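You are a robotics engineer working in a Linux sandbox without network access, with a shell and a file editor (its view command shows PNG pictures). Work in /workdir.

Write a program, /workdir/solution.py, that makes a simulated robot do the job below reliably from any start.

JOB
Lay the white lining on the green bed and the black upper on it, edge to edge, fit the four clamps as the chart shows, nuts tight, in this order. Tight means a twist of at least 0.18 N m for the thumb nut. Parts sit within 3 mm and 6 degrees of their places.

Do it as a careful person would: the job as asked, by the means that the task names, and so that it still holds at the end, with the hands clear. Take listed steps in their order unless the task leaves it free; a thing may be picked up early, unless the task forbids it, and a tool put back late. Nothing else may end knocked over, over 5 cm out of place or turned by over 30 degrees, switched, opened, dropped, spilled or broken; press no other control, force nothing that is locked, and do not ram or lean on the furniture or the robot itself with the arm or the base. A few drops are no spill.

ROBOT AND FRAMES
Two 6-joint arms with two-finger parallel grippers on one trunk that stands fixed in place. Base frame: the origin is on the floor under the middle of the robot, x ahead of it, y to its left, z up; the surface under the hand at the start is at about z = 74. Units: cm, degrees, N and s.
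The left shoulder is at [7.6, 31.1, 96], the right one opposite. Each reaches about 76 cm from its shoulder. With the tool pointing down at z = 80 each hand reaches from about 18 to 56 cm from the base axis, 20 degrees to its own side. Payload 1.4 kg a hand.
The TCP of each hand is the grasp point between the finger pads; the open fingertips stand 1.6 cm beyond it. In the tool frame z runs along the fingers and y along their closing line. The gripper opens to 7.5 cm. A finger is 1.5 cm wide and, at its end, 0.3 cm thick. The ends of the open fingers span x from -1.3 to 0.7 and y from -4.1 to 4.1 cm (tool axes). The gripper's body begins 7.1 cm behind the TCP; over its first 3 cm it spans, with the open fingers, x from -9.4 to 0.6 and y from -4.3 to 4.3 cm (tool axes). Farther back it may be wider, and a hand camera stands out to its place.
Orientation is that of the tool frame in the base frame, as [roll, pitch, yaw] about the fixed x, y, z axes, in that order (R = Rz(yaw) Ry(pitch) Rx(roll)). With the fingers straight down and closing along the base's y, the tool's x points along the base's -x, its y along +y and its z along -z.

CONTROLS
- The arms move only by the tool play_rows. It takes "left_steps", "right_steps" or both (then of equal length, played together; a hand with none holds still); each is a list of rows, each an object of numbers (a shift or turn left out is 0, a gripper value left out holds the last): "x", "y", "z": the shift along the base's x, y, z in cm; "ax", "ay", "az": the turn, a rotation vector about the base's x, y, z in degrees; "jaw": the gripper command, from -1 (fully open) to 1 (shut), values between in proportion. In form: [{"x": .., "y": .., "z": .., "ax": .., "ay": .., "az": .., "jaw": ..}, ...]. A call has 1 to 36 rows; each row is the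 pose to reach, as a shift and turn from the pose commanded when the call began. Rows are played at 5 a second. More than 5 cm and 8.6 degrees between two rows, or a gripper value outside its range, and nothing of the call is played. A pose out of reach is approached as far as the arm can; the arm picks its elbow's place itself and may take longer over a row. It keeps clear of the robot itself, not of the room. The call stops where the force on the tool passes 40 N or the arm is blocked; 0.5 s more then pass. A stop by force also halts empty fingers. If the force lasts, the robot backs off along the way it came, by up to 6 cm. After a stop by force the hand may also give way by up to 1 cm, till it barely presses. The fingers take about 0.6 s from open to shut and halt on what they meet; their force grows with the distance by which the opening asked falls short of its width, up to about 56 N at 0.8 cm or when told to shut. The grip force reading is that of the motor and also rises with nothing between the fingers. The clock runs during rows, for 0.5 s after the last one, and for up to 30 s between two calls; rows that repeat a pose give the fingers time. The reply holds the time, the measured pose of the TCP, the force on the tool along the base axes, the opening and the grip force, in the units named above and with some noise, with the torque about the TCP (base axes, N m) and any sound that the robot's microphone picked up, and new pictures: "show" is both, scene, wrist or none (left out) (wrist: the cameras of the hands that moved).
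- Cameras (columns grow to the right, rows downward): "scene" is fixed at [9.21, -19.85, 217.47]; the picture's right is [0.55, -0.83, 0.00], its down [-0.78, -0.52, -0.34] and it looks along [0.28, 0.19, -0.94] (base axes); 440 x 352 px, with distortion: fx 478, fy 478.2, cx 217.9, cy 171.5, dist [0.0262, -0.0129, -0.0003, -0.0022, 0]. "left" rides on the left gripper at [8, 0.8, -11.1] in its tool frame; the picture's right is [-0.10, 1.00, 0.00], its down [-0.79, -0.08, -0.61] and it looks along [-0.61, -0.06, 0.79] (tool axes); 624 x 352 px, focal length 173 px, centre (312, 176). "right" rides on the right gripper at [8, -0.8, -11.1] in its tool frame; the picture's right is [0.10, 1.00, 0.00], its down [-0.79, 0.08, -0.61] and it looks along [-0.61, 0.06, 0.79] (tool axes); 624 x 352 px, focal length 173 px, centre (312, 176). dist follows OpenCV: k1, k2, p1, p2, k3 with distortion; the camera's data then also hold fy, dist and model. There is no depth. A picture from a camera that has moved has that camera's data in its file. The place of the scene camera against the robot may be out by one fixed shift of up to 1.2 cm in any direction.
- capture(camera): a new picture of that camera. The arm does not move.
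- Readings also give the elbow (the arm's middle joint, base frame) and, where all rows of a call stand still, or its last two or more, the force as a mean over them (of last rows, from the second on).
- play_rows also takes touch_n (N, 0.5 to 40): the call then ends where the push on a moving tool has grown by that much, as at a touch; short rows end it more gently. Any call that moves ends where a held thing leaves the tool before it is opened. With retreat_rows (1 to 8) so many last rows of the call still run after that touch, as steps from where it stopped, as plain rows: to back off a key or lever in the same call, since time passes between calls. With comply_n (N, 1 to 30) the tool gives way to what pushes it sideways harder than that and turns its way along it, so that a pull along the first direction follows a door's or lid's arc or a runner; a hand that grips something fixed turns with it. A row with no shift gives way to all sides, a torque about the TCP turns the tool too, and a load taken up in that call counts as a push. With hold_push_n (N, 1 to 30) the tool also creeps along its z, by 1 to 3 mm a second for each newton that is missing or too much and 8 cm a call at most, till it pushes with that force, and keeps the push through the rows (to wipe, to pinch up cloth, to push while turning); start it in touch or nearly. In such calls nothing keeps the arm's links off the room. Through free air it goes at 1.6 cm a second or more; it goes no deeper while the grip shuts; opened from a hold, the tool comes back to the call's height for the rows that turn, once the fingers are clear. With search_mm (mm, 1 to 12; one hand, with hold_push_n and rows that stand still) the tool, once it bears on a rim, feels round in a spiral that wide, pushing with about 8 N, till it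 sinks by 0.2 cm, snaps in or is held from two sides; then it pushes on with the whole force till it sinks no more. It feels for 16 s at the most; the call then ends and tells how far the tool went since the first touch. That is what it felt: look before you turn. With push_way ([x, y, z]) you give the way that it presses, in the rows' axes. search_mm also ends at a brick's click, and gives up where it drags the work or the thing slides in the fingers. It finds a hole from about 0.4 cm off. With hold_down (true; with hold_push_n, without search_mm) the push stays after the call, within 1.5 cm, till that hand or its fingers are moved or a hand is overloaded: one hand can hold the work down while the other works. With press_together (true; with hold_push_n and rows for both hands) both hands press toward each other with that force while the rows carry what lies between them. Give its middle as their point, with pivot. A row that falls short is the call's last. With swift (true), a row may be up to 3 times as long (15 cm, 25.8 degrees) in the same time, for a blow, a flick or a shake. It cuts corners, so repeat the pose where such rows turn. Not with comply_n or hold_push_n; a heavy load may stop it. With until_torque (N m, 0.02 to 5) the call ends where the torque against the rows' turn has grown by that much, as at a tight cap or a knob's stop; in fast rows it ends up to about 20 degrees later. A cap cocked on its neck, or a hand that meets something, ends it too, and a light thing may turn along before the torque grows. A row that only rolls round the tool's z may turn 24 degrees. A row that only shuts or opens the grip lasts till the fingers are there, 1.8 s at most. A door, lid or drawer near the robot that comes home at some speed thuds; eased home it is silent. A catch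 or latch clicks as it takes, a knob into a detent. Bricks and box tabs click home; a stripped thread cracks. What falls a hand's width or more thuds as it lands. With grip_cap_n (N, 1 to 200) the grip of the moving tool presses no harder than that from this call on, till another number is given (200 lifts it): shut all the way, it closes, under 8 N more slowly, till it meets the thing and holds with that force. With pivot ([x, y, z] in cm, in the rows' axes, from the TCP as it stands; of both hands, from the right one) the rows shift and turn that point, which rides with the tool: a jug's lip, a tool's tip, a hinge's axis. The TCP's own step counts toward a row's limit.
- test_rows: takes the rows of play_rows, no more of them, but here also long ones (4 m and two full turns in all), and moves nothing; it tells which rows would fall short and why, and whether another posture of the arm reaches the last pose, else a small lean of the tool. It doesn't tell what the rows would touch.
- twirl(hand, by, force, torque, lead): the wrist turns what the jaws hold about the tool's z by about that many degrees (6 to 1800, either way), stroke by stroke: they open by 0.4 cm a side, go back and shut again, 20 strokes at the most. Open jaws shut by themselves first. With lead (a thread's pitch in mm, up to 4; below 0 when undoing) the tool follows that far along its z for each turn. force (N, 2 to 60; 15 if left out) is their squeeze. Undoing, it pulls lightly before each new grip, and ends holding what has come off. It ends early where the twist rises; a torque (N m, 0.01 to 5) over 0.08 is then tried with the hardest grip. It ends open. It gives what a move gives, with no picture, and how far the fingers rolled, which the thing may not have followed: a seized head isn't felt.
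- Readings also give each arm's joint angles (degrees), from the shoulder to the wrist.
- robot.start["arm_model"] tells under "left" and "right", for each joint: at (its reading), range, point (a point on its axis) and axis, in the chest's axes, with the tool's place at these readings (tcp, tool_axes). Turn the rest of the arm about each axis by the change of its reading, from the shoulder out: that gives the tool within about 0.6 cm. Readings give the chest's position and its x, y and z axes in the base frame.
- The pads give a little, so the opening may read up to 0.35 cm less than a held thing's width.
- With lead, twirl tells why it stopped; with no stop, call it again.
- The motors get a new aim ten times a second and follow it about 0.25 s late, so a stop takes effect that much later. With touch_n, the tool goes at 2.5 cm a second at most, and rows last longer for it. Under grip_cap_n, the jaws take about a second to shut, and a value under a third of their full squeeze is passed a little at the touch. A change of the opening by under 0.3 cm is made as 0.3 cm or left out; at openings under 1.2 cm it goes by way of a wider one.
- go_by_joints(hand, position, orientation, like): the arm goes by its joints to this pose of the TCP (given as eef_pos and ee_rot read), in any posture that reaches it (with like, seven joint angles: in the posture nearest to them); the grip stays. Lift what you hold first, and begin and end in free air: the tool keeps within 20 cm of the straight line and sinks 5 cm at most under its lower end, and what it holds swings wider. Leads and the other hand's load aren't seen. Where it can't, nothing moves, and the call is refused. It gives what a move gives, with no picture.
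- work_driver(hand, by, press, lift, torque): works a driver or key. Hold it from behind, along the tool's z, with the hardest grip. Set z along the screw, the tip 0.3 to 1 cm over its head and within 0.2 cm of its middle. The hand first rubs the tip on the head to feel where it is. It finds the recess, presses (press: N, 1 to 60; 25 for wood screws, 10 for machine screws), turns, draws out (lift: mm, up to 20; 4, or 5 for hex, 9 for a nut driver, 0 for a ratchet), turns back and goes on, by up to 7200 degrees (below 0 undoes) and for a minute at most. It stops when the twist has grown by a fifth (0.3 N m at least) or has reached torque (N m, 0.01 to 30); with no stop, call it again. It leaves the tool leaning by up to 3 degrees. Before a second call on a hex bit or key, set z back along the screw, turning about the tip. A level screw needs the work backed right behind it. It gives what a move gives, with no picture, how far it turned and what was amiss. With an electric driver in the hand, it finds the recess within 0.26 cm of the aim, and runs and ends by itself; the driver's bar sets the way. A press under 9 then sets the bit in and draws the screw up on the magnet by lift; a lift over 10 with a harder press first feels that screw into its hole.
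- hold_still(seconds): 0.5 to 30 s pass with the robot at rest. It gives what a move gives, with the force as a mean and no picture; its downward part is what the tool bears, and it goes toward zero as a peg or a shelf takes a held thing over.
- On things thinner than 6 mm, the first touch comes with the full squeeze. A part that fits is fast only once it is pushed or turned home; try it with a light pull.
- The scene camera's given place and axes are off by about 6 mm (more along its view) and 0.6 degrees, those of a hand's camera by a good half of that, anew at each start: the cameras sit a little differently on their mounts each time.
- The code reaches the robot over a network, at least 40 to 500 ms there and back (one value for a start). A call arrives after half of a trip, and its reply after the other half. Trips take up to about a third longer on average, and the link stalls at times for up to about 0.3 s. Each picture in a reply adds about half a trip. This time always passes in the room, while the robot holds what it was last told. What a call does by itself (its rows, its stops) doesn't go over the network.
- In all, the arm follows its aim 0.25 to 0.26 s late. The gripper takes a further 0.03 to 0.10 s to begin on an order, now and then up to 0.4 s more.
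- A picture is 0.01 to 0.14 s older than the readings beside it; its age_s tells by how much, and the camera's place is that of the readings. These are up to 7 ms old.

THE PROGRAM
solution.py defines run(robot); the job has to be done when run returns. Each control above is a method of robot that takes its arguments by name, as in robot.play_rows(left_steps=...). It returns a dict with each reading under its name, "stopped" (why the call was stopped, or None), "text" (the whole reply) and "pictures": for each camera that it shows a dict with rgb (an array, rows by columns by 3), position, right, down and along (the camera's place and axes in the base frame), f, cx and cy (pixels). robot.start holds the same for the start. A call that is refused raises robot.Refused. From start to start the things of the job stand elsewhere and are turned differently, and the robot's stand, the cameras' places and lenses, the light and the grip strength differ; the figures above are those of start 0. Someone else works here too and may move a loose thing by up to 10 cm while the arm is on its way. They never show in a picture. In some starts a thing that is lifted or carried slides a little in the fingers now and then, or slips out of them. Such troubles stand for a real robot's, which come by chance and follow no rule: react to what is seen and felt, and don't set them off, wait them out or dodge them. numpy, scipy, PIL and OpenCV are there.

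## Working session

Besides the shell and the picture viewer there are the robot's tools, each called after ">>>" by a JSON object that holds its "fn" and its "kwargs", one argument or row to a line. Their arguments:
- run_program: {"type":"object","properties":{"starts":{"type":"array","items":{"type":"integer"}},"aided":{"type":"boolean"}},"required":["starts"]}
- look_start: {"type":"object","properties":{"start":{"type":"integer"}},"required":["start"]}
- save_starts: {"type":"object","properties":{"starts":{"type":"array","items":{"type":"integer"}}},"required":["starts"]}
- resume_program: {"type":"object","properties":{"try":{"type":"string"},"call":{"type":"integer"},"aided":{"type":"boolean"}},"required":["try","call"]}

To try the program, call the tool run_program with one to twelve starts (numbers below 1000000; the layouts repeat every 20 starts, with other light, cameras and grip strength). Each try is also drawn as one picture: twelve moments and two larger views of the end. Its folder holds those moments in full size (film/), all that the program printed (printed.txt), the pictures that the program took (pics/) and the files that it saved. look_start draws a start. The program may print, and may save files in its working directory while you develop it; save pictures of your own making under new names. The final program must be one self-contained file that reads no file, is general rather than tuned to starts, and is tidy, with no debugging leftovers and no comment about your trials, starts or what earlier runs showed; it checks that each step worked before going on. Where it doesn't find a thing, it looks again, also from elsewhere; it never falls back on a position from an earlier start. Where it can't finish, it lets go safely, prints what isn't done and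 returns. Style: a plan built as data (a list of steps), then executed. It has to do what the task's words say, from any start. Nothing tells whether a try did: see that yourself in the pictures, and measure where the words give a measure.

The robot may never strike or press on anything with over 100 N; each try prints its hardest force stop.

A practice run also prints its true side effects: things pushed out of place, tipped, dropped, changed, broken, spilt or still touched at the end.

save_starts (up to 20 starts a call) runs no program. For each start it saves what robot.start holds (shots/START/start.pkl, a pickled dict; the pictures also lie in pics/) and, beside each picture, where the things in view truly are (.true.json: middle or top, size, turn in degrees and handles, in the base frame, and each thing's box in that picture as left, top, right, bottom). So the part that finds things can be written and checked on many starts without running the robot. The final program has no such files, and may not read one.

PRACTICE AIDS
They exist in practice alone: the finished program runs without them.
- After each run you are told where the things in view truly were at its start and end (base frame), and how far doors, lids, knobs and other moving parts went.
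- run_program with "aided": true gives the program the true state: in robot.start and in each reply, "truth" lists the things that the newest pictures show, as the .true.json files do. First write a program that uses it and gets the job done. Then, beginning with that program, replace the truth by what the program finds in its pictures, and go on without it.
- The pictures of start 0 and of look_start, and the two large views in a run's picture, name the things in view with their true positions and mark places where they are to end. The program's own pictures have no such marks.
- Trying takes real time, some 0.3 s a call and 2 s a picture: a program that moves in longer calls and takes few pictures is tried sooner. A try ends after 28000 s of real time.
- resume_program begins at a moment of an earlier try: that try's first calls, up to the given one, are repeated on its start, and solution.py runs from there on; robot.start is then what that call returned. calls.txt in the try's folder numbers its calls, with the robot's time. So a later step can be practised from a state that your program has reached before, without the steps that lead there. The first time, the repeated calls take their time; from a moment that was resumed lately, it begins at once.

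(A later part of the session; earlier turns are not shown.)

>>> {"fn": "run_program", "kwargs": {
  "starts": [230,231,232,233,234,235,236,237,238,239]
}}

```text
start 230: the program ran to its end; ended at 990 s after 457 calls; force stops 0; side effects: none; picture: runs/088_start230/film.png
truly, at the start (base frame, cm): junior lining middle [30.2, 36.0, 74.1], its own corners [[38.5, 25.1, 74.1], [38.5, 46.9, 74.1], [20.4, 40.8, 74.1], [20.4, 31.2, 74.1]], 100% lying open; junior upper middle [30.2, -27.0, 74.2], its own corners [[38.5, -37.9, 74.2], [38.5, -16.1, 74.2], [20.4, -22.2, 74.2], [20.4, -31.8, 74.2]], 100% lying open; finger clamp middle [46.5, 26.7, 74.8], turned -66.0 degrees; finger clamp middle [43.1, 36.8, 74.8], turned 57.0 degrees; finger clamp middle [49.2, 15.7, 74.8], turned -101.0 degrees; finger clamp middle [52.1, 42.2, 74.8], turned -160.0 degrees; thumb nut middle [49.4, 1.6, 74.7], turned 31.0 degrees; thumb nut middle [52.0, -27.0, 74.7], turned -54.0 degrees; thumb nut middle [57.1, -22.0, 74.7], turned -66.0 degrees; thumb nut middle [48.9, -45.3, 74.7], turned 131.0 degrees; chart middle [63.6, 4.6, 87.3], turned -93.0 degrees
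truly, at the end (base frame, cm): junior lining middle [33.6, 4.6, 75.2], its own corners [[41.7, -6.2, 75.2], [42.0, 15.5, 75.2], [24.0, 9.2, 75.2], [23.9, -0.1, 75.2]], 100% lying open; junior upper middle [33.8, 4.5, 75.5], its own corners [[42.1, -6.4, 75.5], [42.0, 15.4, 75.5], [24.0, 9.2, 75.4], [24.0, -0.2, 75.4]], 100% lying open; finger clamp middle [35.8, -7.0, 75.6], turned -101.0 degrees; finger clamp middle [23.9, -3.6, 75.6], turned -128.0 degrees; finger clamp middle [35.7, 16.0, 75.6], turned 101.0 degrees; finger clamp middle [23.8, 12.6, 75.6], turned 127.0 degrees; thumb nut middle [35.8, 15.9, 77.1], turned -133.0 degrees; thumb nut middle [35.8, -6.9, 77.1], turned -38.0 degrees; thumb nut middle [23.9, -3.5, 77.1], turned -17.0 degrees; thumb nut middle [23.9, 12.5, 77.1], turned 145.0 degrees; left insole middle [29.3, -48.7, 75.2], turned -90.0 degrees; insole rest middle [29.3, -48.7, 74.5], turned -90.0 degrees; left midsole middle [29.3, -58.5, 74.7], turned -90.0 degrees; side pad middle [44.5, -48.5, 74.4], turned -90.0 degrees; ball pad middle [44.5, -54.0, 74.4], turned -90.0 degrees; heel cushion middle [44.5, -60.0, 74.4], turned -90.0 degrees
Done: find the pallet.
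Done: find the chart.
Done: calibrate the left arm.
Done: calibrate the right arm.
Done: lay the lining.
Done: lay the upper.
Done: find the clamps and nuts.
Done: fit the heel left clamp.
Done: fit the heel right clamp.
Done: fit the toe left clamp.
Done: fit the toe right clamp.
Done: fit the heel left nut.
Done: fit the heel right nut.
Done: fit the toe left nut.
Done: fit the toe right nut.
Done: take the hands clear.

start 231: the program ran to its end; ended at 1017 s after 451 calls; force stops 0; side effects: none; picture: runs/088_start231/film.png
truly, at the start (base frame, cm): junior lining middle [30.2, 21.0, 74.1], its own corners [[38.5, 10.1, 74.1], [38.5, 31.9, 74.1], [20.4, 25.8, 74.1], [20.4, 16.2, 74.1]], 100% lying open; junior upper middle [30.2, -42.0, 74.2], its own corners [[38.5, -52.9, 74.2], [38.5, -31.1, 74.2], [20.4, -37.2, 74.2], [20.4, -46.8, 74.2]], 100% lying open; finger clamp middle [46.5, 25.4, 74.8], turned -145.0 degrees; finger clamp middle [42.3, 17.3, 74.8], turned -80.0 degrees; finger clamp middle [49.7, -3.5, 74.8], turned -23.0 degrees; finger clamp middle [49.2, -24.7, 74.8], turned 28.0 degrees; thumb nut middle [48.4, -44.4, 74.7], turned -97.0 degrees; thumb nut middle [51.9, -12.2, 74.7], turned -108.0 degrees; thumb nut middle [48.7, -49.4, 74.7], turned -66.0 degrees; thumb nut middle [46.9, -36.8, 74.7], turned 70.0 degrees; chart middle [66.6, -7.7, 87.3], turned -93.0 degrees
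truly, at the end (base frame, cm): junior lining middle [33.7, -10.6, 75.2], its own corners [[42.2, -21.1, 75.2], [41.8, 0.4, 75.2], [23.9, -6.2, 75.2], [24.0, -15.6, 75.2]], 100% lying open; junior upper middle [33.8, -10.5, 75.5], its own corners [[42.1, -21.4, 75.5], [42.0, 0.5, 75.5], [24.0, -5.8, 75.4], [24.1, -15.2, 75.5]], 100% lying open; finger clamp middle [23.9, -2.4, 75.6], turned 127.0 degrees; finger clamp middle [23.9, -18.6, 75.6], turned -127.0 degrees; finger clamp middle [35.7, -22.0, 75.6], turned -102.0 degrees; finger clamp middle [35.7, 0.9, 75.6], turned 101.0 degrees; thumb nut middle [23.9, -2.5, 77.1], turned -78.0 degrees; thumb nut middle [35.8, 0.9, 77.1], turned -155.0 degrees; thumb nut middle [23.9, -18.5, 77.1], turned 146.0 degrees; thumb nut middle [35.8, -21.9, 77.1], turned 173.0 degrees; left insole middle [29.3, -63.7, 75.2], turned -90.0 degrees; insole rest middle [29.3, -63.7, 74.5], turned -90.0 degrees; side pad middle [44.5, -63.5, 74.4], turned -90.0 degrees; left midsole middle [29.3, -73.5, 74.7], turned -90.0 degrees; ball pad middle [44.5, -69.0, 74.4], turned -90.0 degrees; shank middle [50.7, -69.0, 75.2], turned 0.0 degrees
Done: find the pallet.
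Done: find the chart.
Done: calibrate the left arm.
Done: calibrate the right arm.
Done: lay the lining.
Done: lay the upper.
Done: find the clamps and nuts.
Done: fit the heel left clamp.
Done: fit the heel right clamp.
Done: fit the toe left clamp.
Done: fit the toe right clamp.
Done: fit the heel left nut.
Done: fit the heel right nut.
Done: fit the toe left nut.
Done: fit the toe right nut.
Done: take the hands clear.

start 232: the program ran to its end; ended at 1350 s after 537 calls; force stops 0; side effects: none; picture: runs/088_start232/film.png
truly, at the start (base frame, cm): junior lining middle [30.2, 26.0, 74.1], its own corners [[38.5, 15.1, 74.1], [38.5, 36.9, 74.1], [20.4, 30.8, 74.1], [20.4, 21.2, 74.1]], 100% lying open; junior upper middle [30.2, -37.0, 74.2], its own corners [[38.5, -47.9, 74.2], [38.5, -26.1, 74.2], [20.4, -32.2, 74.2], [20.4, -41.8, 74.2]], 100% lying open; finger clamp middle [58.2, 22.9, 74.8], turned 99.0 degrees; finger clamp middle [48.1, 22.4, 74.8], turned -51.0 degrees; finger clamp middle [51.4, -2.0, 74.8], turned 18.0 degrees; finger clamp middle [51.1, 13.8, 74.8], turned 107.0 degrees; thumb nut middle [57.6, -35.2, 74.7], turned 177.0 degrees; thumb nut middle [63.3, -37.7, 74.7], turned -78.0 degrees; thumb nut middle [48.7, -14.8, 74.7], turned -149.0 degrees; thumb nut middle [49.4, -27.3, 74.7], turned -122.0 degrees; left insole middle [29.3, -58.7, 75.2], turned -90.0 degrees; left midsole middle [29.3, -68.5, 74.7], turned -90.0 degrees; side pad middle [44.5, -58.5, 74.4], turned -90.0 degrees; ball pad middle [44.5, -64.0, 74.4], turned -90.0 degrees; heel cushion middle [44.5, -70.0, 74.4], turned -90.0 degrees; left outsole middle [29.3, -79.0, 74.5], turned -90.0 degrees
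truly, at the end (base frame, cm): junior lining middle [33.7, -5.6, 75.2], its own corners [[42.0, -16.4, 75.2], [41.8, 5.6, 75.2], [24.1, -1.3, 75.2], [24.1, -10.4, 75.2]], 100% lying open; junior upper middle [33.8, -5.4, 75.5], its own corners [[41.9, -16.5, 75.5], [42.2, 5.4, 75.5], [24.1, -0.5, 75.4], [24.0, -10.0, 75.5]], 100% lying open; finger clamp middle [23.9, -13.6, 75.6], turned -130.0 degrees; finger clamp middle [35.7, -17.0, 75.6], turned -101.0 degrees; finger clamp middle [35.7, 6.0, 75.6], turned 99.0 degrees; finger clamp middle [23.9, 2.6, 75.6], turned 127.0 degrees; thumb nut middle [23.9, 2.5, 77.1], turned -4.0 degrees; thumb nut middle [23.9, -13.5, 77.1], turned 57.0 degrees; thumb nut middle [35.8, 5.9, 77.1], turned -16.0 degrees; thumb nut middle [35.8, -16.9, 77.1], turned -70.0 degrees; left insole middle [29.3, -58.7, 75.2], turned -90.0 degrees; insole rest middle [29.3, -58.7, 74.5], turned -90.0 degrees; side pad middle [44.5, -58.5, 74.4], turned -90.0 degrees; left midsole middle [29.3, -68.5, 74.7], turned -90.0 degrees; ball pad middle [44.5, -64.0, 74.4], turned -90.0 degrees; shank middle [50.7, -64.0, 75.2], turned 0.0 degrees
Done: find the pallet.
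Done: find the chart.
Done: calibrate the left arm.
Done: calibrate the right arm.
Done: lay the lining.
Done: lay the upper.
Done: find the clamps and nuts.
Done: fit the heel left clamp.
Done: fit the heel right clamp.
Done: fit the toe left clamp.
Done: fit the toe right clamp.
Done: fit the heel left nut.
Done: fit the heel right nut.
Done: fit the toe left nut.
A nut has slipped out of the fingers.
Done: fit the toe right nut.
Done: take the hands clear.

start 233: the program ran to its end; ended at 1532 s after 571 calls; force stops 0; side effects: none; picture: runs/088_start233/film.png
truly, at the start (base frame, cm): junior lining middle [35.2, 31.0, 74.1], its own corners [[43.5, 20.1, 74.1], [43.5, 41.9, 74.1], [25.4, 35.8, 74.1], [25.4, 26.2, 74.1]], 100% lying open; junior upper middle [35.2, -32.0, 74.2], its own corners [[43.5, -42.9, 74.2], [43.5, -21.1, 74.2], [25.4, -27.2, 74.2], [25.4, -36.8, 74.2]], 100% lying open; finger clamp middle [61.6, 16.7, 74.8], turned -113.0 degrees; finger clamp middle [51.9, 17.1, 74.8], turned -1.0 degrees; finger clamp middle [49.8, 39.9, 74.8], turned -165.0 degrees; finger clamp middle [68.2, 36.2, 74.8], turned -120.0 degrees; thumb nut middle [54.5, -29.5, 74.7], turned -25.0 degrees; thumb nut middle [54.3, -3.7, 74.7], turned 148.0 degrees; thumb nut middle [55.3, -11.4, 74.7], turned 120.0 degrees; thumb nut middle [45.9, -21.2, 74.7], turned -119.0 degrees; left insole middle [34.3, -53.7, 75.2], turned -90.0 degrees; left midsole middle [34.3, -63.5, 74.7], turned -90.0 degrees; side pad middle [49.5, -53.5, 74.4], turned -90.0 degrees; ball pad middle [49.5, -59.0, 74.4], turned -90.0 degrees; left outsole middle [34.3, -74.0, 74.5], turned -90.0 degrees; heel cushion middle [49.5, -65.0, 74.4], turned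 -90.0 degrees
truly, at the end (base frame, cm): junior lining middle [38.7, -0.5, 75.2], its own corners [[47.0, -11.2, 75.2], [46.9, 10.4, 75.2], [29.1, 3.9, 75.2], [29.0, -5.2, 75.2]], 100% lying open; junior upper middle [38.8, -0.6, 75.5], its own corners [[47.2, -11.5, 75.5], [46.9, 10.5, 75.5], [29.0, 4.0, 75.4], [29.1, -5.3, 75.4]], 100% lying open; finger clamp middle [28.9, 7.6, 75.6], turned 127.0 degrees; finger clamp middle [40.7, -12.0, 75.6], turned -102.0 degrees; finger clamp middle [40.7, 11.0, 75.6], turned 101.0 degrees; finger clamp middle [28.9, -8.6, 75.6], turned -128.0 degrees; thumb nut middle [28.9, 7.5, 77.1], turned -171.0 degrees; thumb nut middle [28.9, -8.5, 77.1], turned 2.0 degrees; thumb nut middle [40.8, -11.9, 77.1], turned 100.0 degrees; thumb nut middle [40.8, 10.9, 77.1], turned 94.0 degrees; left insole middle [34.3, -53.7, 75.2], turned -90.0 degrees; insole rest middle [34.3, -53.7, 74.5], turned -90.0 degrees; left midsole middle [34.3, -63.5, 74.7], turned -90.0 degrees; side pad middle [49.5, -53.5, 74.4], turned -90.0 degrees; ball pad middle [49.5, -59.0, 74.4], turned -90.0 degrees; heel cushion middle [49.5, -65.0, 74.4], turned -90.0 degrees
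Done: find the pallet.
Done: find the chart.
Done: calibrate the left arm.
Done: calibrate the right arm.
Done: lay the lining.
Done: lay the upper.
Done: find the clamps and nuts.
Done: fit the heel left clamp.
Done: fit the heel right clamp.
A clamp has slipped out of the fingers.
Done: fit the toe left clamp.
Done: fit the toe right clamp.
Done: fit the heel left nut.
Done: fit the heel right nut.
A nut has slipped out of the fingers.
Done: fit the toe left nut.
Done: fit the toe right nut.
Done: take the hands clear.

start 234: the program ran to its end; ended at 1050 s after 422 calls; force stops 0; side effects: none; picture: runs/088_start234/film.png
truly, at the start (base frame, cm): junior lining middle [30.2, 31.0, 74.1], its own corners [[38.5, 20.1, 74.1], [38.5, 41.9, 74.1], [20.4, 35.8, 74.1], [20.4, 26.2, 74.1]], 100% lying open; junior upper middle [30.2, -32.0, 74.2], its own corners [[38.5, -42.9, 74.2], [38.5, -21.1, 74.2], [20.4, -27.2, 74.2], [20.4, -36.8, 74.2]], 100% lying open; finger clamp middle [53.9, 24.4, 74.8], turned 5.0 degrees; finger clamp middle [63.4, 24.7, 74.8], turned 124.0 degrees; finger clamp middle [47.5, -5.0, 74.8], turned -3.0 degrees; finger clamp middle [43.9, 25.9, 74.8], turned 118.0 degrees; thumb nut middle [43.0, -45.1, 74.7], turned 62.0 degrees; thumb nut middle [49.1, -33.7, 74.7], turned -24.0 degrees; thumb nut middle [42.2, -22.1, 74.7], turned -128.0 degrees; chart middle [64.8, -2.9, 87.3], turned -82.0 degrees; left insole middle [29.3, -53.7, 75.2], turned -90.0 degrees; side pad middle [44.5, -53.5, 74.4], turned -90.0 degrees
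truly, at the end (base frame, cm): junior lining middle [33.8, -0.4, 75.2], its own corners [[41.9, -11.2, 75.2], [42.2, 10.3, 75.2], [24.2, 4.3, 75.2], [23.9, -5.0, 75.2]], 100% lying open; junior upper middle [33.7, -0.4, 75.5], its own corners [[41.8, -11.5, 75.5], [42.1, 10.4, 75.5], [24.0, 4.6, 75.4], [23.8, -4.9, 75.5]], 100% lying open; finger clamp middle [35.7, -12.0, 75.6], turned -101.0 degrees; finger clamp middle [23.8, -8.5, 75.6], turned -127.0 degrees; finger clamp middle [35.8, 11.0, 75.6], turned 101.0 degrees; finger clamp middle [23.9, 7.6, 75.6], turned 127.0 degrees; thumb nut middle [23.9, 7.5, 77.1], turned 145.0 degrees; thumb nut middle [23.9, -8.5, 77.1], turned -43.0 degrees; thumb nut middle [35.8, -11.9, 77.1], turned 37.0 degrees; thumb nut middle [35.8, 10.9, 77.1], turned -8.0 degrees; left insole middle [29.3, -53.7, 75.2], turned -90.0 degrees; insole rest middle [29.3, -53.7, 74.5], turned -90.0 degrees; left midsole middle [29.3, -63.5, 74.7], turned -90.0 degrees; side pad middle [44.5, -53.5, 74.4], turned -90.0 degrees; ball pad middle [44.5, -59.0, 74.4], turned -90.0 degrees; heel cushion middle [44.5, -65.0, 74.4], turned -90.0 degrees
Done: find the pallet.
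Done: find the chart.
Done: calibrate the left arm.
Done: calibrate the right arm.
Done: lay the lining.
Done: lay the upper.
Done: find the clamps and nuts.
Done: fit the heel left clamp.
Done: fit the heel right clamp.
Done: fit the toe left clamp.
Done: fit the toe right clamp.
Done: fit the heel left nut.
Done: fit the heel right nut.
Done: fit the toe left nut.
Done: fit the toe right nut.
Done: take the hands clear.

start 235: the program ran to its end; ended at 1054 s after 463 calls; force stops 0; side effects: none; picture: runs/088_start235/film.png
truly, at the start (base frame, cm): junior lining middle [35.2, 31.0, 74.1], its own corners [[43.5, 20.1, 74.1], [43.5, 41.9, 74.1], [25.4, 35.8, 74.1], [25.4, 26.2, 74.1]], 100% lying open; junior upper middle [35.2, -32.0, 74.2], its own corners [[43.5, -42.9, 74.2], [43.5, -21.1, 74.2], [25.4, -27.2, 74.2], [25.4, -36.8, 74.2]], 100% lying open; finger clamp middle [48.5, 31.7, 74.8], turned -148.0 degrees; finger clamp middle [52.0, 18.6, 74.8], turned 140.0 degrees; finger clamp middle [62.0, 25.2, 74.8], turned 8.0 degrees; finger clamp middle [53.9, 10.3, 74.8], turned -13.0 degrees; thumb nut middle [52.9, -16.5, 74.7], turned 58.0 degrees; thumb nut middle [42.6, -46.0, 74.7], turned 82.0 degrees; thumb nut middle [47.3, -23.1, 74.7], turned 167.0 degrees; thumb nut middle [54.1, -23.9, 74.7], turned 121.0 degrees; left insole middle [34.4, -53.6, 75.2], turned -90.0 degrees; left midsole middle [34.4, -63.4, 74.7], turned -90.0 degrees; side pad middle [49.5, -53.5, 74.4], turned -90.0 degrees; ball pad middle [49.5, -59.0, 74.4], turned -90.0 degrees; heel cushion middle [49.5, -65.0, 74.4], turned -90.0 degrees; left outsole middle [34.4, -73.9, 74.5], turned -90.0 degrees
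truly, at the end (base frame, cm): junior lining middle [38.6, -0.5, 75.2], its own corners [[47.0, -11.2, 75.2], [46.8, 10.6, 75.2], [28.9, 3.9, 75.2], [29.0, -5.3, 75.2]], 100% lying open; junior upper middle [38.8, -0.5, 75.5], its own corners [[47.1, -11.3, 75.5], [46.9, 10.5, 75.5], [28.9, 4.2, 75.4], [29.1, -5.2, 75.4]], 100% lying open; finger clamp middle [28.8, 7.6, 75.6], turned 128.0 degrees; finger clamp middle [40.7, 11.1, 75.6], turned 101.0 degrees; finger clamp middle [28.9, -8.5, 75.6], turned -128.0 degrees; finger clamp middle [40.7, -11.9, 75.6], turned -102.0 degrees; thumb nut middle [40.8, 10.9, 77.1], turned -106.0 degrees; thumb nut middle [28.9, -8.5, 77.1], turned -156.0 degrees; thumb nut middle [40.8, -11.9, 77.1], turned -87.0 degrees; thumb nut middle [28.9, 7.5, 77.1], turned 144.0 degrees; left insole middle [34.4, -53.6, 75.2], turned -90.0 degrees; left midsole middle [34.4, -63.4, 74.7], turned -90.0 degrees; side pad middle [49.5, -53.5, 74.4], turned -90.0 degrees; ball pad middle [49.5, -59.0, 74.4], turned -90.0 degrees; left outsole middle [34.4, -73.9, 74.5], turned -90.0 degrees; heel cushion middle [49.5, -65.0, 74.4], turned -90.0 degrees
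Done: find the pallet.
Done: find the chart.
Done: calibrate the left arm.
Done: calibrate the right arm.
Done: lay the lining.
Done: lay the upper.
Done: find the clamps and nuts.
Done: fit the heel left clamp.
Done: fit the heel right clamp.
Done: fit the toe left clamp.
Done: fit the toe right clamp.
Done: fit the heel left nut.
Done: fit the heel right nut.
Done: fit the toe left nut.
Done: fit the toe right nut.
Done: take the hands clear.

start 236: the program ran to its end; ended at 1536 s after 549 calls; force stops 0; side effects: none; picture: runs/088_start236/film.png
truly, at the start (base frame, cm): junior lining middle [30.2, 31.0, 74.1], its own corners [[38.5, 20.1, 74.1], [38.5, 41.9, 74.1], [20.4, 35.8, 74.1], [20.4, 26.2, 74.1]], 100% lying open; junior upper middle [30.2, -32.0, 74.2], its own corners [[38.5, -42.9, 74.2], [38.5, -21.1, 74.2], [20.4, -27.2, 74.2], [20.4, -36.8, 74.2]], 100% lying open; finger clamp middle [48.4, 28.9, 74.8], turned 131.0 degrees; finger clamp middle [49.8, 9.7, 74.8], turned -138.0 degrees; finger clamp middle [48.7, 18.0, 74.8], turned -113.0 degrees; finger clamp middle [49.1, 1.8, 74.8], turned -69.0 degrees; thumb nut middle [48.3, -11.3, 74.7], turned -162.0 degrees; thumb nut middle [40.5, -44.2, 74.7], turned -164.0 degrees; thumb nut middle [53.3, -28.1, 74.7], turned 154.0 degrees; thumb nut middle [47.3, -22.5, 74.7], turned -108.0 degrees; chart middle [66.1, 9.6, 87.3], turned -86.0 degrees
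truly, at the end (base frame, cm): junior lining middle [33.6, -0.5, 75.2], its own corners [[41.8, -11.4, 75.2], [42.1, 10.3, 75.2], [24.0, 4.3, 75.2], [23.8, -5.1, 75.2]], 100% lying open; junior upper middle [33.7, -0.6, 75.5], its own corners [[41.8, -11.7, 75.5], [42.3, 10.2, 75.5], [24.1, 4.4, 75.4], [23.9, -5.0, 75.5]], 100% lying open; finger clamp middle [23.8, 7.6, 75.6], turned 127.0 degrees; finger clamp middle [35.7, 11.0, 75.6], turned 101.0 degrees; finger clamp middle [35.8, -12.0, 75.6], turned -102.0 degrees; finger clamp middle [23.9, -8.6, 75.6], turned -130.0 degrees; thumb nut middle [35.8, 10.9, 77.1], turned -18.0 degrees; thumb nut middle [23.9, 7.5, 77.1], turned -91.0 degrees; thumb nut middle [35.8, -11.9, 77.1], turned 145.0 degrees; thumb nut middle [23.9, -8.5, 77.1], turned -52.0 degrees; left insole middle [29.3, -53.7, 75.2], turned -90.0 degrees; insole rest middle [29.3, -53.7, 74.5], turned -90.0 degrees; left midsole middle [29.3, -63.5, 74.7], turned -90.0 degrees; ball pad middle [44.5, -59.0, 74.4], turned -90.0 degrees; heel cushion middle [44.5, -65.0, 74.4], turned -90.0 degrees; shank middle [50.7, -59.0, 75.2], turned 0.0 degrees
Done: find the pallet.
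Done: find the chart.
Done: calibrate the left arm.
Done: calibrate the right arm.
Done: lay the lining.
Done: lay the upper.
Done: find the clamps and nuts.
Done: fit the heel left clamp.
Done: fit the heel right clamp.
Done: fit the toe left clamp.
Done: fit the toe right clamp.
Done: fit the heel left nut.
A nut has slipped out of the fingers.
Done: fit the heel right nut.
Done: fit the toe left nut.
A nut has slipped out of the fingers.
Done: fit the toe right nut.
Done: take the hands clear.

start 237: the program ran to its end; ended at 1318 s after 523 calls; force stops 1, the hardest at 40 N; side effects: none; picture: runs/088_start237/film.png
truly, at the start (base frame, cm): junior lining middle [35.2, 31.0, 74.1], its own corners [[43.5, 20.1, 74.1], [43.5, 41.9, 74.1], [25.4, 35.8, 74.1], [25.4, 26.2, 74.1]], 100% lying open; junior upper middle [35.2, -32.0, 74.2], its own corners [[43.5, -42.9, 74.2], [43.5, -21.1, 74.2], [25.4, -27.2, 74.2], [25.4, -36.8, 74.2]], 100% lying open; finger clamp middle [50.0, 40.6, 74.8], turned -50.0 degrees; finger clamp middle [59.7, 29.1, 74.8], turned -117.0 degrees; finger clamp middle [49.3, 31.7, 74.8], turned -29.0 degrees; finger clamp middle [52.2, 16.4, 74.8], turned -42.0 degrees; thumb nut middle [64.4, -30.1, 74.7], turned 100.0 degrees; thumb nut middle [47.3, -29.7, 74.7], turned -73.0 degrees; thumb nut middle [52.5, -7.2, 74.7], turned -39.0 degrees; thumb nut middle [49.8, -21.0, 74.7], turned -24.0 degrees; left insole middle [34.4, -53.6, 75.2], turned -90.0 degrees; left midsole middle [34.4, -63.4, 74.7], turned -90.0 degrees; side pad middle [49.5, -53.5, 74.4], turned -90.0 degrees; heel cushion middle [49.5, -65.0, 74.4], turned -90.0 degrees; left outsole middle [34.4, -73.9, 74.5], turned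 -90.0 degrees; shank middle [55.7, -59.0, 75.2], turned 0.0 degrees
truly, at the end (base frame, cm): junior lining middle [38.6, -0.3, 75.2], its own corners [[46.9, -11.0, 75.2], [47.0, 10.4, 75.2], [29.0, 4.3, 75.2], [28.8, -5.1, 75.2]], 100% lying open; junior upper middle [38.7, -0.5, 75.5], its own corners [[46.9, -11.5, 75.5], [47.1, 10.3, 75.5], [29.0, 4.4, 75.4], [28.9, -5.1, 75.5]], 100% lying open; finger clamp middle [40.7, 11.0, 75.6], turned 101.0 degrees; finger clamp middle [28.9, 7.5, 75.6], turned 126.0 degrees; finger clamp middle [40.8, -11.9, 75.6], turned -101.0 degrees; finger clamp middle [28.9, -8.6, 75.6], turned -128.0 degrees; thumb nut middle [28.9, -8.5, 77.1], turned -85.0 degrees; thumb nut middle [28.9, 7.5, 77.1], turned 60.0 degrees; thumb nut middle [40.8, 10.9, 77.1], turned 168.0 degrees; thumb nut middle [40.8, -11.9, 77.1], turned 91.0 degrees; left insole middle [34.4, -53.6, 75.2], turned -90.0 degrees; left midsole middle [34.4, -63.4, 74.7], turned -90.0 degrees; side pad middle [49.5, -53.5, 74.4], turned -90.0 degrees; ball pad middle [49.5, -59.0, 74.4], turned -90.0 degrees; left outsole middle [34.4, -73.9, 74.5], turned -90.0 degrees; heel cushion middle [49.5, -65.0, 74.4], turned -90.0 degrees
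Done: find the pallet.
Done: find the chart.
Done: calibrate the left arm.
Done: calibrate the right arm.
Done: lay the lining.
Done: lay the upper.
Done: find the clamps and nuts.
Done: fit the heel left clamp.
Done: fit the heel right clamp.
Done: fit the toe left clamp.
Done: fit the toe right clamp.
Done: fit the heel left nut.
Done: fit the heel right nut.
Done: fit the toe left nut.
A move has stopped on force, at 1178 s.
Done: fit the toe right nut.
Done: take the hands clear.

start 238: the program ran to its end; ended at 946 s after 422 calls; force stops 0; side effects: none; picture: runs/088_start238/film.png
truly, at the start (base frame, cm): junior lining middle [30.2, 31.0, 74.1], its own corners [[38.5, 20.1, 74.1], [38.5, 41.9, 74.1], [20.4, 35.8, 74.1], [20.4, 26.2, 74.1]], 100% lying open; junior upper middle [30.2, -32.0, 74.2], its own corners [[38.5, -42.9, 74.2], [38.5, -21.1, 74.2], [20.4, -27.2, 74.2], [20.4, -36.8, 74.2]], 100% lying open; finger clamp middle [51.9, 13.9, 74.8], turned -57.0 degrees; finger clamp middle [49.9, 34.1, 74.8], turned -82.0 degrees; finger clamp middle [61.2, 24.4, 74.8], turned -63.0 degrees; finger clamp middle [46.1, 23.8, 74.8], turned 178.0 degrees; thumb nut middle [48.4, -5.0, 74.7], turned 23.0 degrees; thumb nut middle [55.7, -38.2, 74.7], turned -126.0 degrees; thumb nut middle [44.3, -35.5, 74.7], turned 38.0 degrees; thumb nut middle [49.1, -14.7, 74.7], turned 68.0 degrees; chart middle [66.1, -2.6, 87.3], turned -91.0 degrees
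truly, at the end (base frame, cm): junior lining middle [33.7, -0.5, 75.2], its own corners [[41.9, -11.1, 75.2], [42.1, 10.2, 75.2], [24.1, 4.2, 75.2], [23.9, -5.2, 75.2]], 100% lying open; junior upper middle [33.8, -0.5, 75.5], its own corners [[41.9, -11.6, 75.5], [42.3, 10.2, 75.5], [24.1, 4.3, 75.4], [24.0, -5.0, 75.5]], 100% lying open; finger clamp middle [35.8, -11.9, 75.6], turned -102.0 degrees; finger clamp middle [23.9, 7.7, 75.6], turned 127.0 degrees; finger clamp middle [23.9, -8.6, 75.6], turned -127.0 degrees; finger clamp middle [35.7, 11.0, 75.6], turned 101.0 degrees; thumb nut middle [35.8, 10.9, 77.1], turned 111.0 degrees; thumb nut middle [23.9, -8.5, 77.1], turned 68.0 degrees; thumb nut middle [23.9, 7.5, 77.1], turned 103.0 degrees; thumb nut middle [35.8, -11.9, 77.1], turned -129.0 degrees; left insole middle [29.4, -53.7, 75.2], turned -90.0 degrees; left midsole middle [29.4, -63.5, 74.7], turned -90.0 degrees; side pad middle [44.5, -53.5, 74.4], turned -90.0 degrees; ball pad middle [44.5, -59.0, 74.4], turned -90.0 degrees; heel cushion middle [44.5, -65.0, 74.4], turned -90.0 degrees; shank middle [50.7, -59.0, 75.2], turned 0.0 degrees
Done: find the pallet.
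Done: find the chart.
Done: calibrate the left arm.
Done: calibrate the right arm.
Done: lay the lining.
Done: lay the upper.
Done: find the clamps and nuts.
Done: fit the heel left clamp.
Done: fit the heel right clamp.
Done: fit the toe left clamp.
Done: fit the toe right clamp.
Done: fit the heel left nut.
Done: fit the heel right nut.
Done: fit the toe left nut.
Done: fit the toe right nut.
Done: take the hands clear.

start 239: the program ran to its end; ended at 1054 s after 439 calls; force stops 0; side effects: none; picture: runs/088_start239/film.png
truly, at the start (base frame, cm): junior lining middle [30.2, 36.0, 74.1], its own corners [[38.5, 25.1, 74.1], [38.5, 46.9, 74.1], [20.4, 40.8, 74.1], [20.4, 31.2, 74.1]], 100% lying open; junior upper middle [30.2, -27.0, 74.2], its own corners [[38.5, -37.9, 74.2], [38.5, -16.1, 74.2], [20.4, -22.2, 74.2], [20.4, -31.8, 74.2]], 100% lying open; finger clamp middle [43.6, 27.4, 74.8], turned -140.0 degrees; finger clamp middle [66.9, 32.5, 74.8], turned 85.0 degrees; finger clamp middle [53.2, 32.0, 74.8], turned 73.0 degrees; finger clamp middle [49.8, 16.8, 74.8], turned -129.0 degrees; thumb nut middle [53.4, -37.0, 74.7], turned -170.0 degrees; thumb nut middle [50.0, -4.0, 74.7], turned -149.0 degrees; thumb nut middle [43.2, -23.2, 74.7], turned 151.0 degrees; thumb nut middle [49.3, -18.6, 74.7], turned -90.0 degrees; left insole middle [29.3, -48.7, 75.2], turned -90.0 degrees; left midsole middle [29.3, -58.5, 74.7], turned -90.0 degrees; side pad middle [44.5, -48.5, 74.4], turned -90.0 degrees; ball pad middle [44.5, -54.0, 74.4], turned -90.0 degrees; heel cushion middle [44.5, -60.0, 74.4], turned -90.0 degrees; left outsole middle [29.3, -69.0, 74.5], turned -90.0 degrees
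truly, at the end (base frame, cm): junior lining middle [33.7, 4.5, 75.2], its own corners [[41.9, -6.3, 75.2], [41.9, 15.4, 75.2], [24.0, 8.9, 75.2], [24.0, -0.3, 75.2]], 100% lying open; junior upper middle [33.7, 4.5, 75.5], its own corners [[42.0, -6.5, 75.5], [42.0, 15.3, 75.5], [23.9, 9.2, 75.4], [23.9, -0.2, 75.4]], 100% lying open; finger clamp middle [23.8, 12.6, 75.6], turned 128.0 degrees; finger clamp middle [23.8, -3.6, 75.6], turned -127.0 degrees; finger clamp middle [35.7, -7.0, 75.6], turned -100.0 degrees; finger clamp middle [35.7, 16.0, 75.6], turned 101.0 degrees; thumb nut middle [23.9, -3.5, 77.1], turned 176.0 degrees; thumb nut middle [23.9, 12.5, 77.1], turned 147.0 degrees; thumb nut middle [35.8, -6.9, 77.1], turned -105.0 degrees; thumb nut middle [35.8, 15.9, 77.1], turned 96.0 degrees; left insole middle [29.3, -48.7, 75.2], turned -90.0 degrees; left midsole middle [29.3, -58.5, 74.7], turned -90.0 degrees; side pad middle [44.5, -48.5, 74.4], turned -90.0 degrees; ball pad middle [44.5, -54.0, 74.4], turned -90.0 degrees; heel cushion middle [44.5, -60.0, 74.4], turned -90.0 degrees; left outsole middle [29.3, -69.0, 74.5], turned -90.0 degrees
Done: find the pallet.
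Done: find the chart.
Done: calibrate the left arm.
Done: calibrate the right arm.
Done: lay the lining.
Done: lay the upper.
Done: find the clamps and nuts.
Done: fit the heel left clamp.
Done: fit the heel right clamp.
Done: fit the toe left clamp.
Done: fit the toe right clamp.
Done: fit the heel left nut.
Done: fit the heel right nut.
Done: fit the toe left nut.
Done: fit the toe right nut.
Done: take the hands clear.
```

```bash
cd /workdir; cp solution.py final_v3.py; cp -r src src_final_v3; awk '$2>1140 && $2<1200' runs/088_start237/calls.txt; ls runs/088_start237/pics | tail -30
```

```text
456 1140.7 s play_rows
457 1142.4 s play_rows
458 1144.0 s play_rows
459 1145.4 s play_rows
460 1147.0 s play_rows
461 1148.5 s play_rows
462 1150.0 s play_rows
463 1151.5 s play_rows
464 1153.0 s play_rows
465 1154.9 s play_rows
466 1160.2 s play_rows
467 1161.7 s play_rows
468 1163.5 s play_rows
469 1164.8 s play_rows
470 1165.8 s play_rows
471 1168.3 s play_rows
472 1169.8 s play_rows
473 1171.7 s play_rows
474 1175.5 s play_rows
475 1178.2 s play_rows
476 1179.3 s play_rows
477 1180.8 s play_rows
478 1182.8 s play_rows
479 1186.9 s play_rows
480 1188.7 s play_rows
481 1191.0 s play_rows
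482 1193.0 s play_rows
483 1195.0 s play_rows
424_left.json
424_left.png
426_right.json
426_right.png
429_right.json
429_right.png
433_right.json
433_right.png
474_right.json
474_right.png
476_right.json
476_right.png
481_right.json
481_right.png
484_right.json
484_right.png
522_right.json
522_right.png
524_right.json
524_right.png
536_right.json
536_right.png
537_right.json
537_right.png
540_right.json
540_right.png
544_right.json
544_right.png
581_right.json
581_right.png
```

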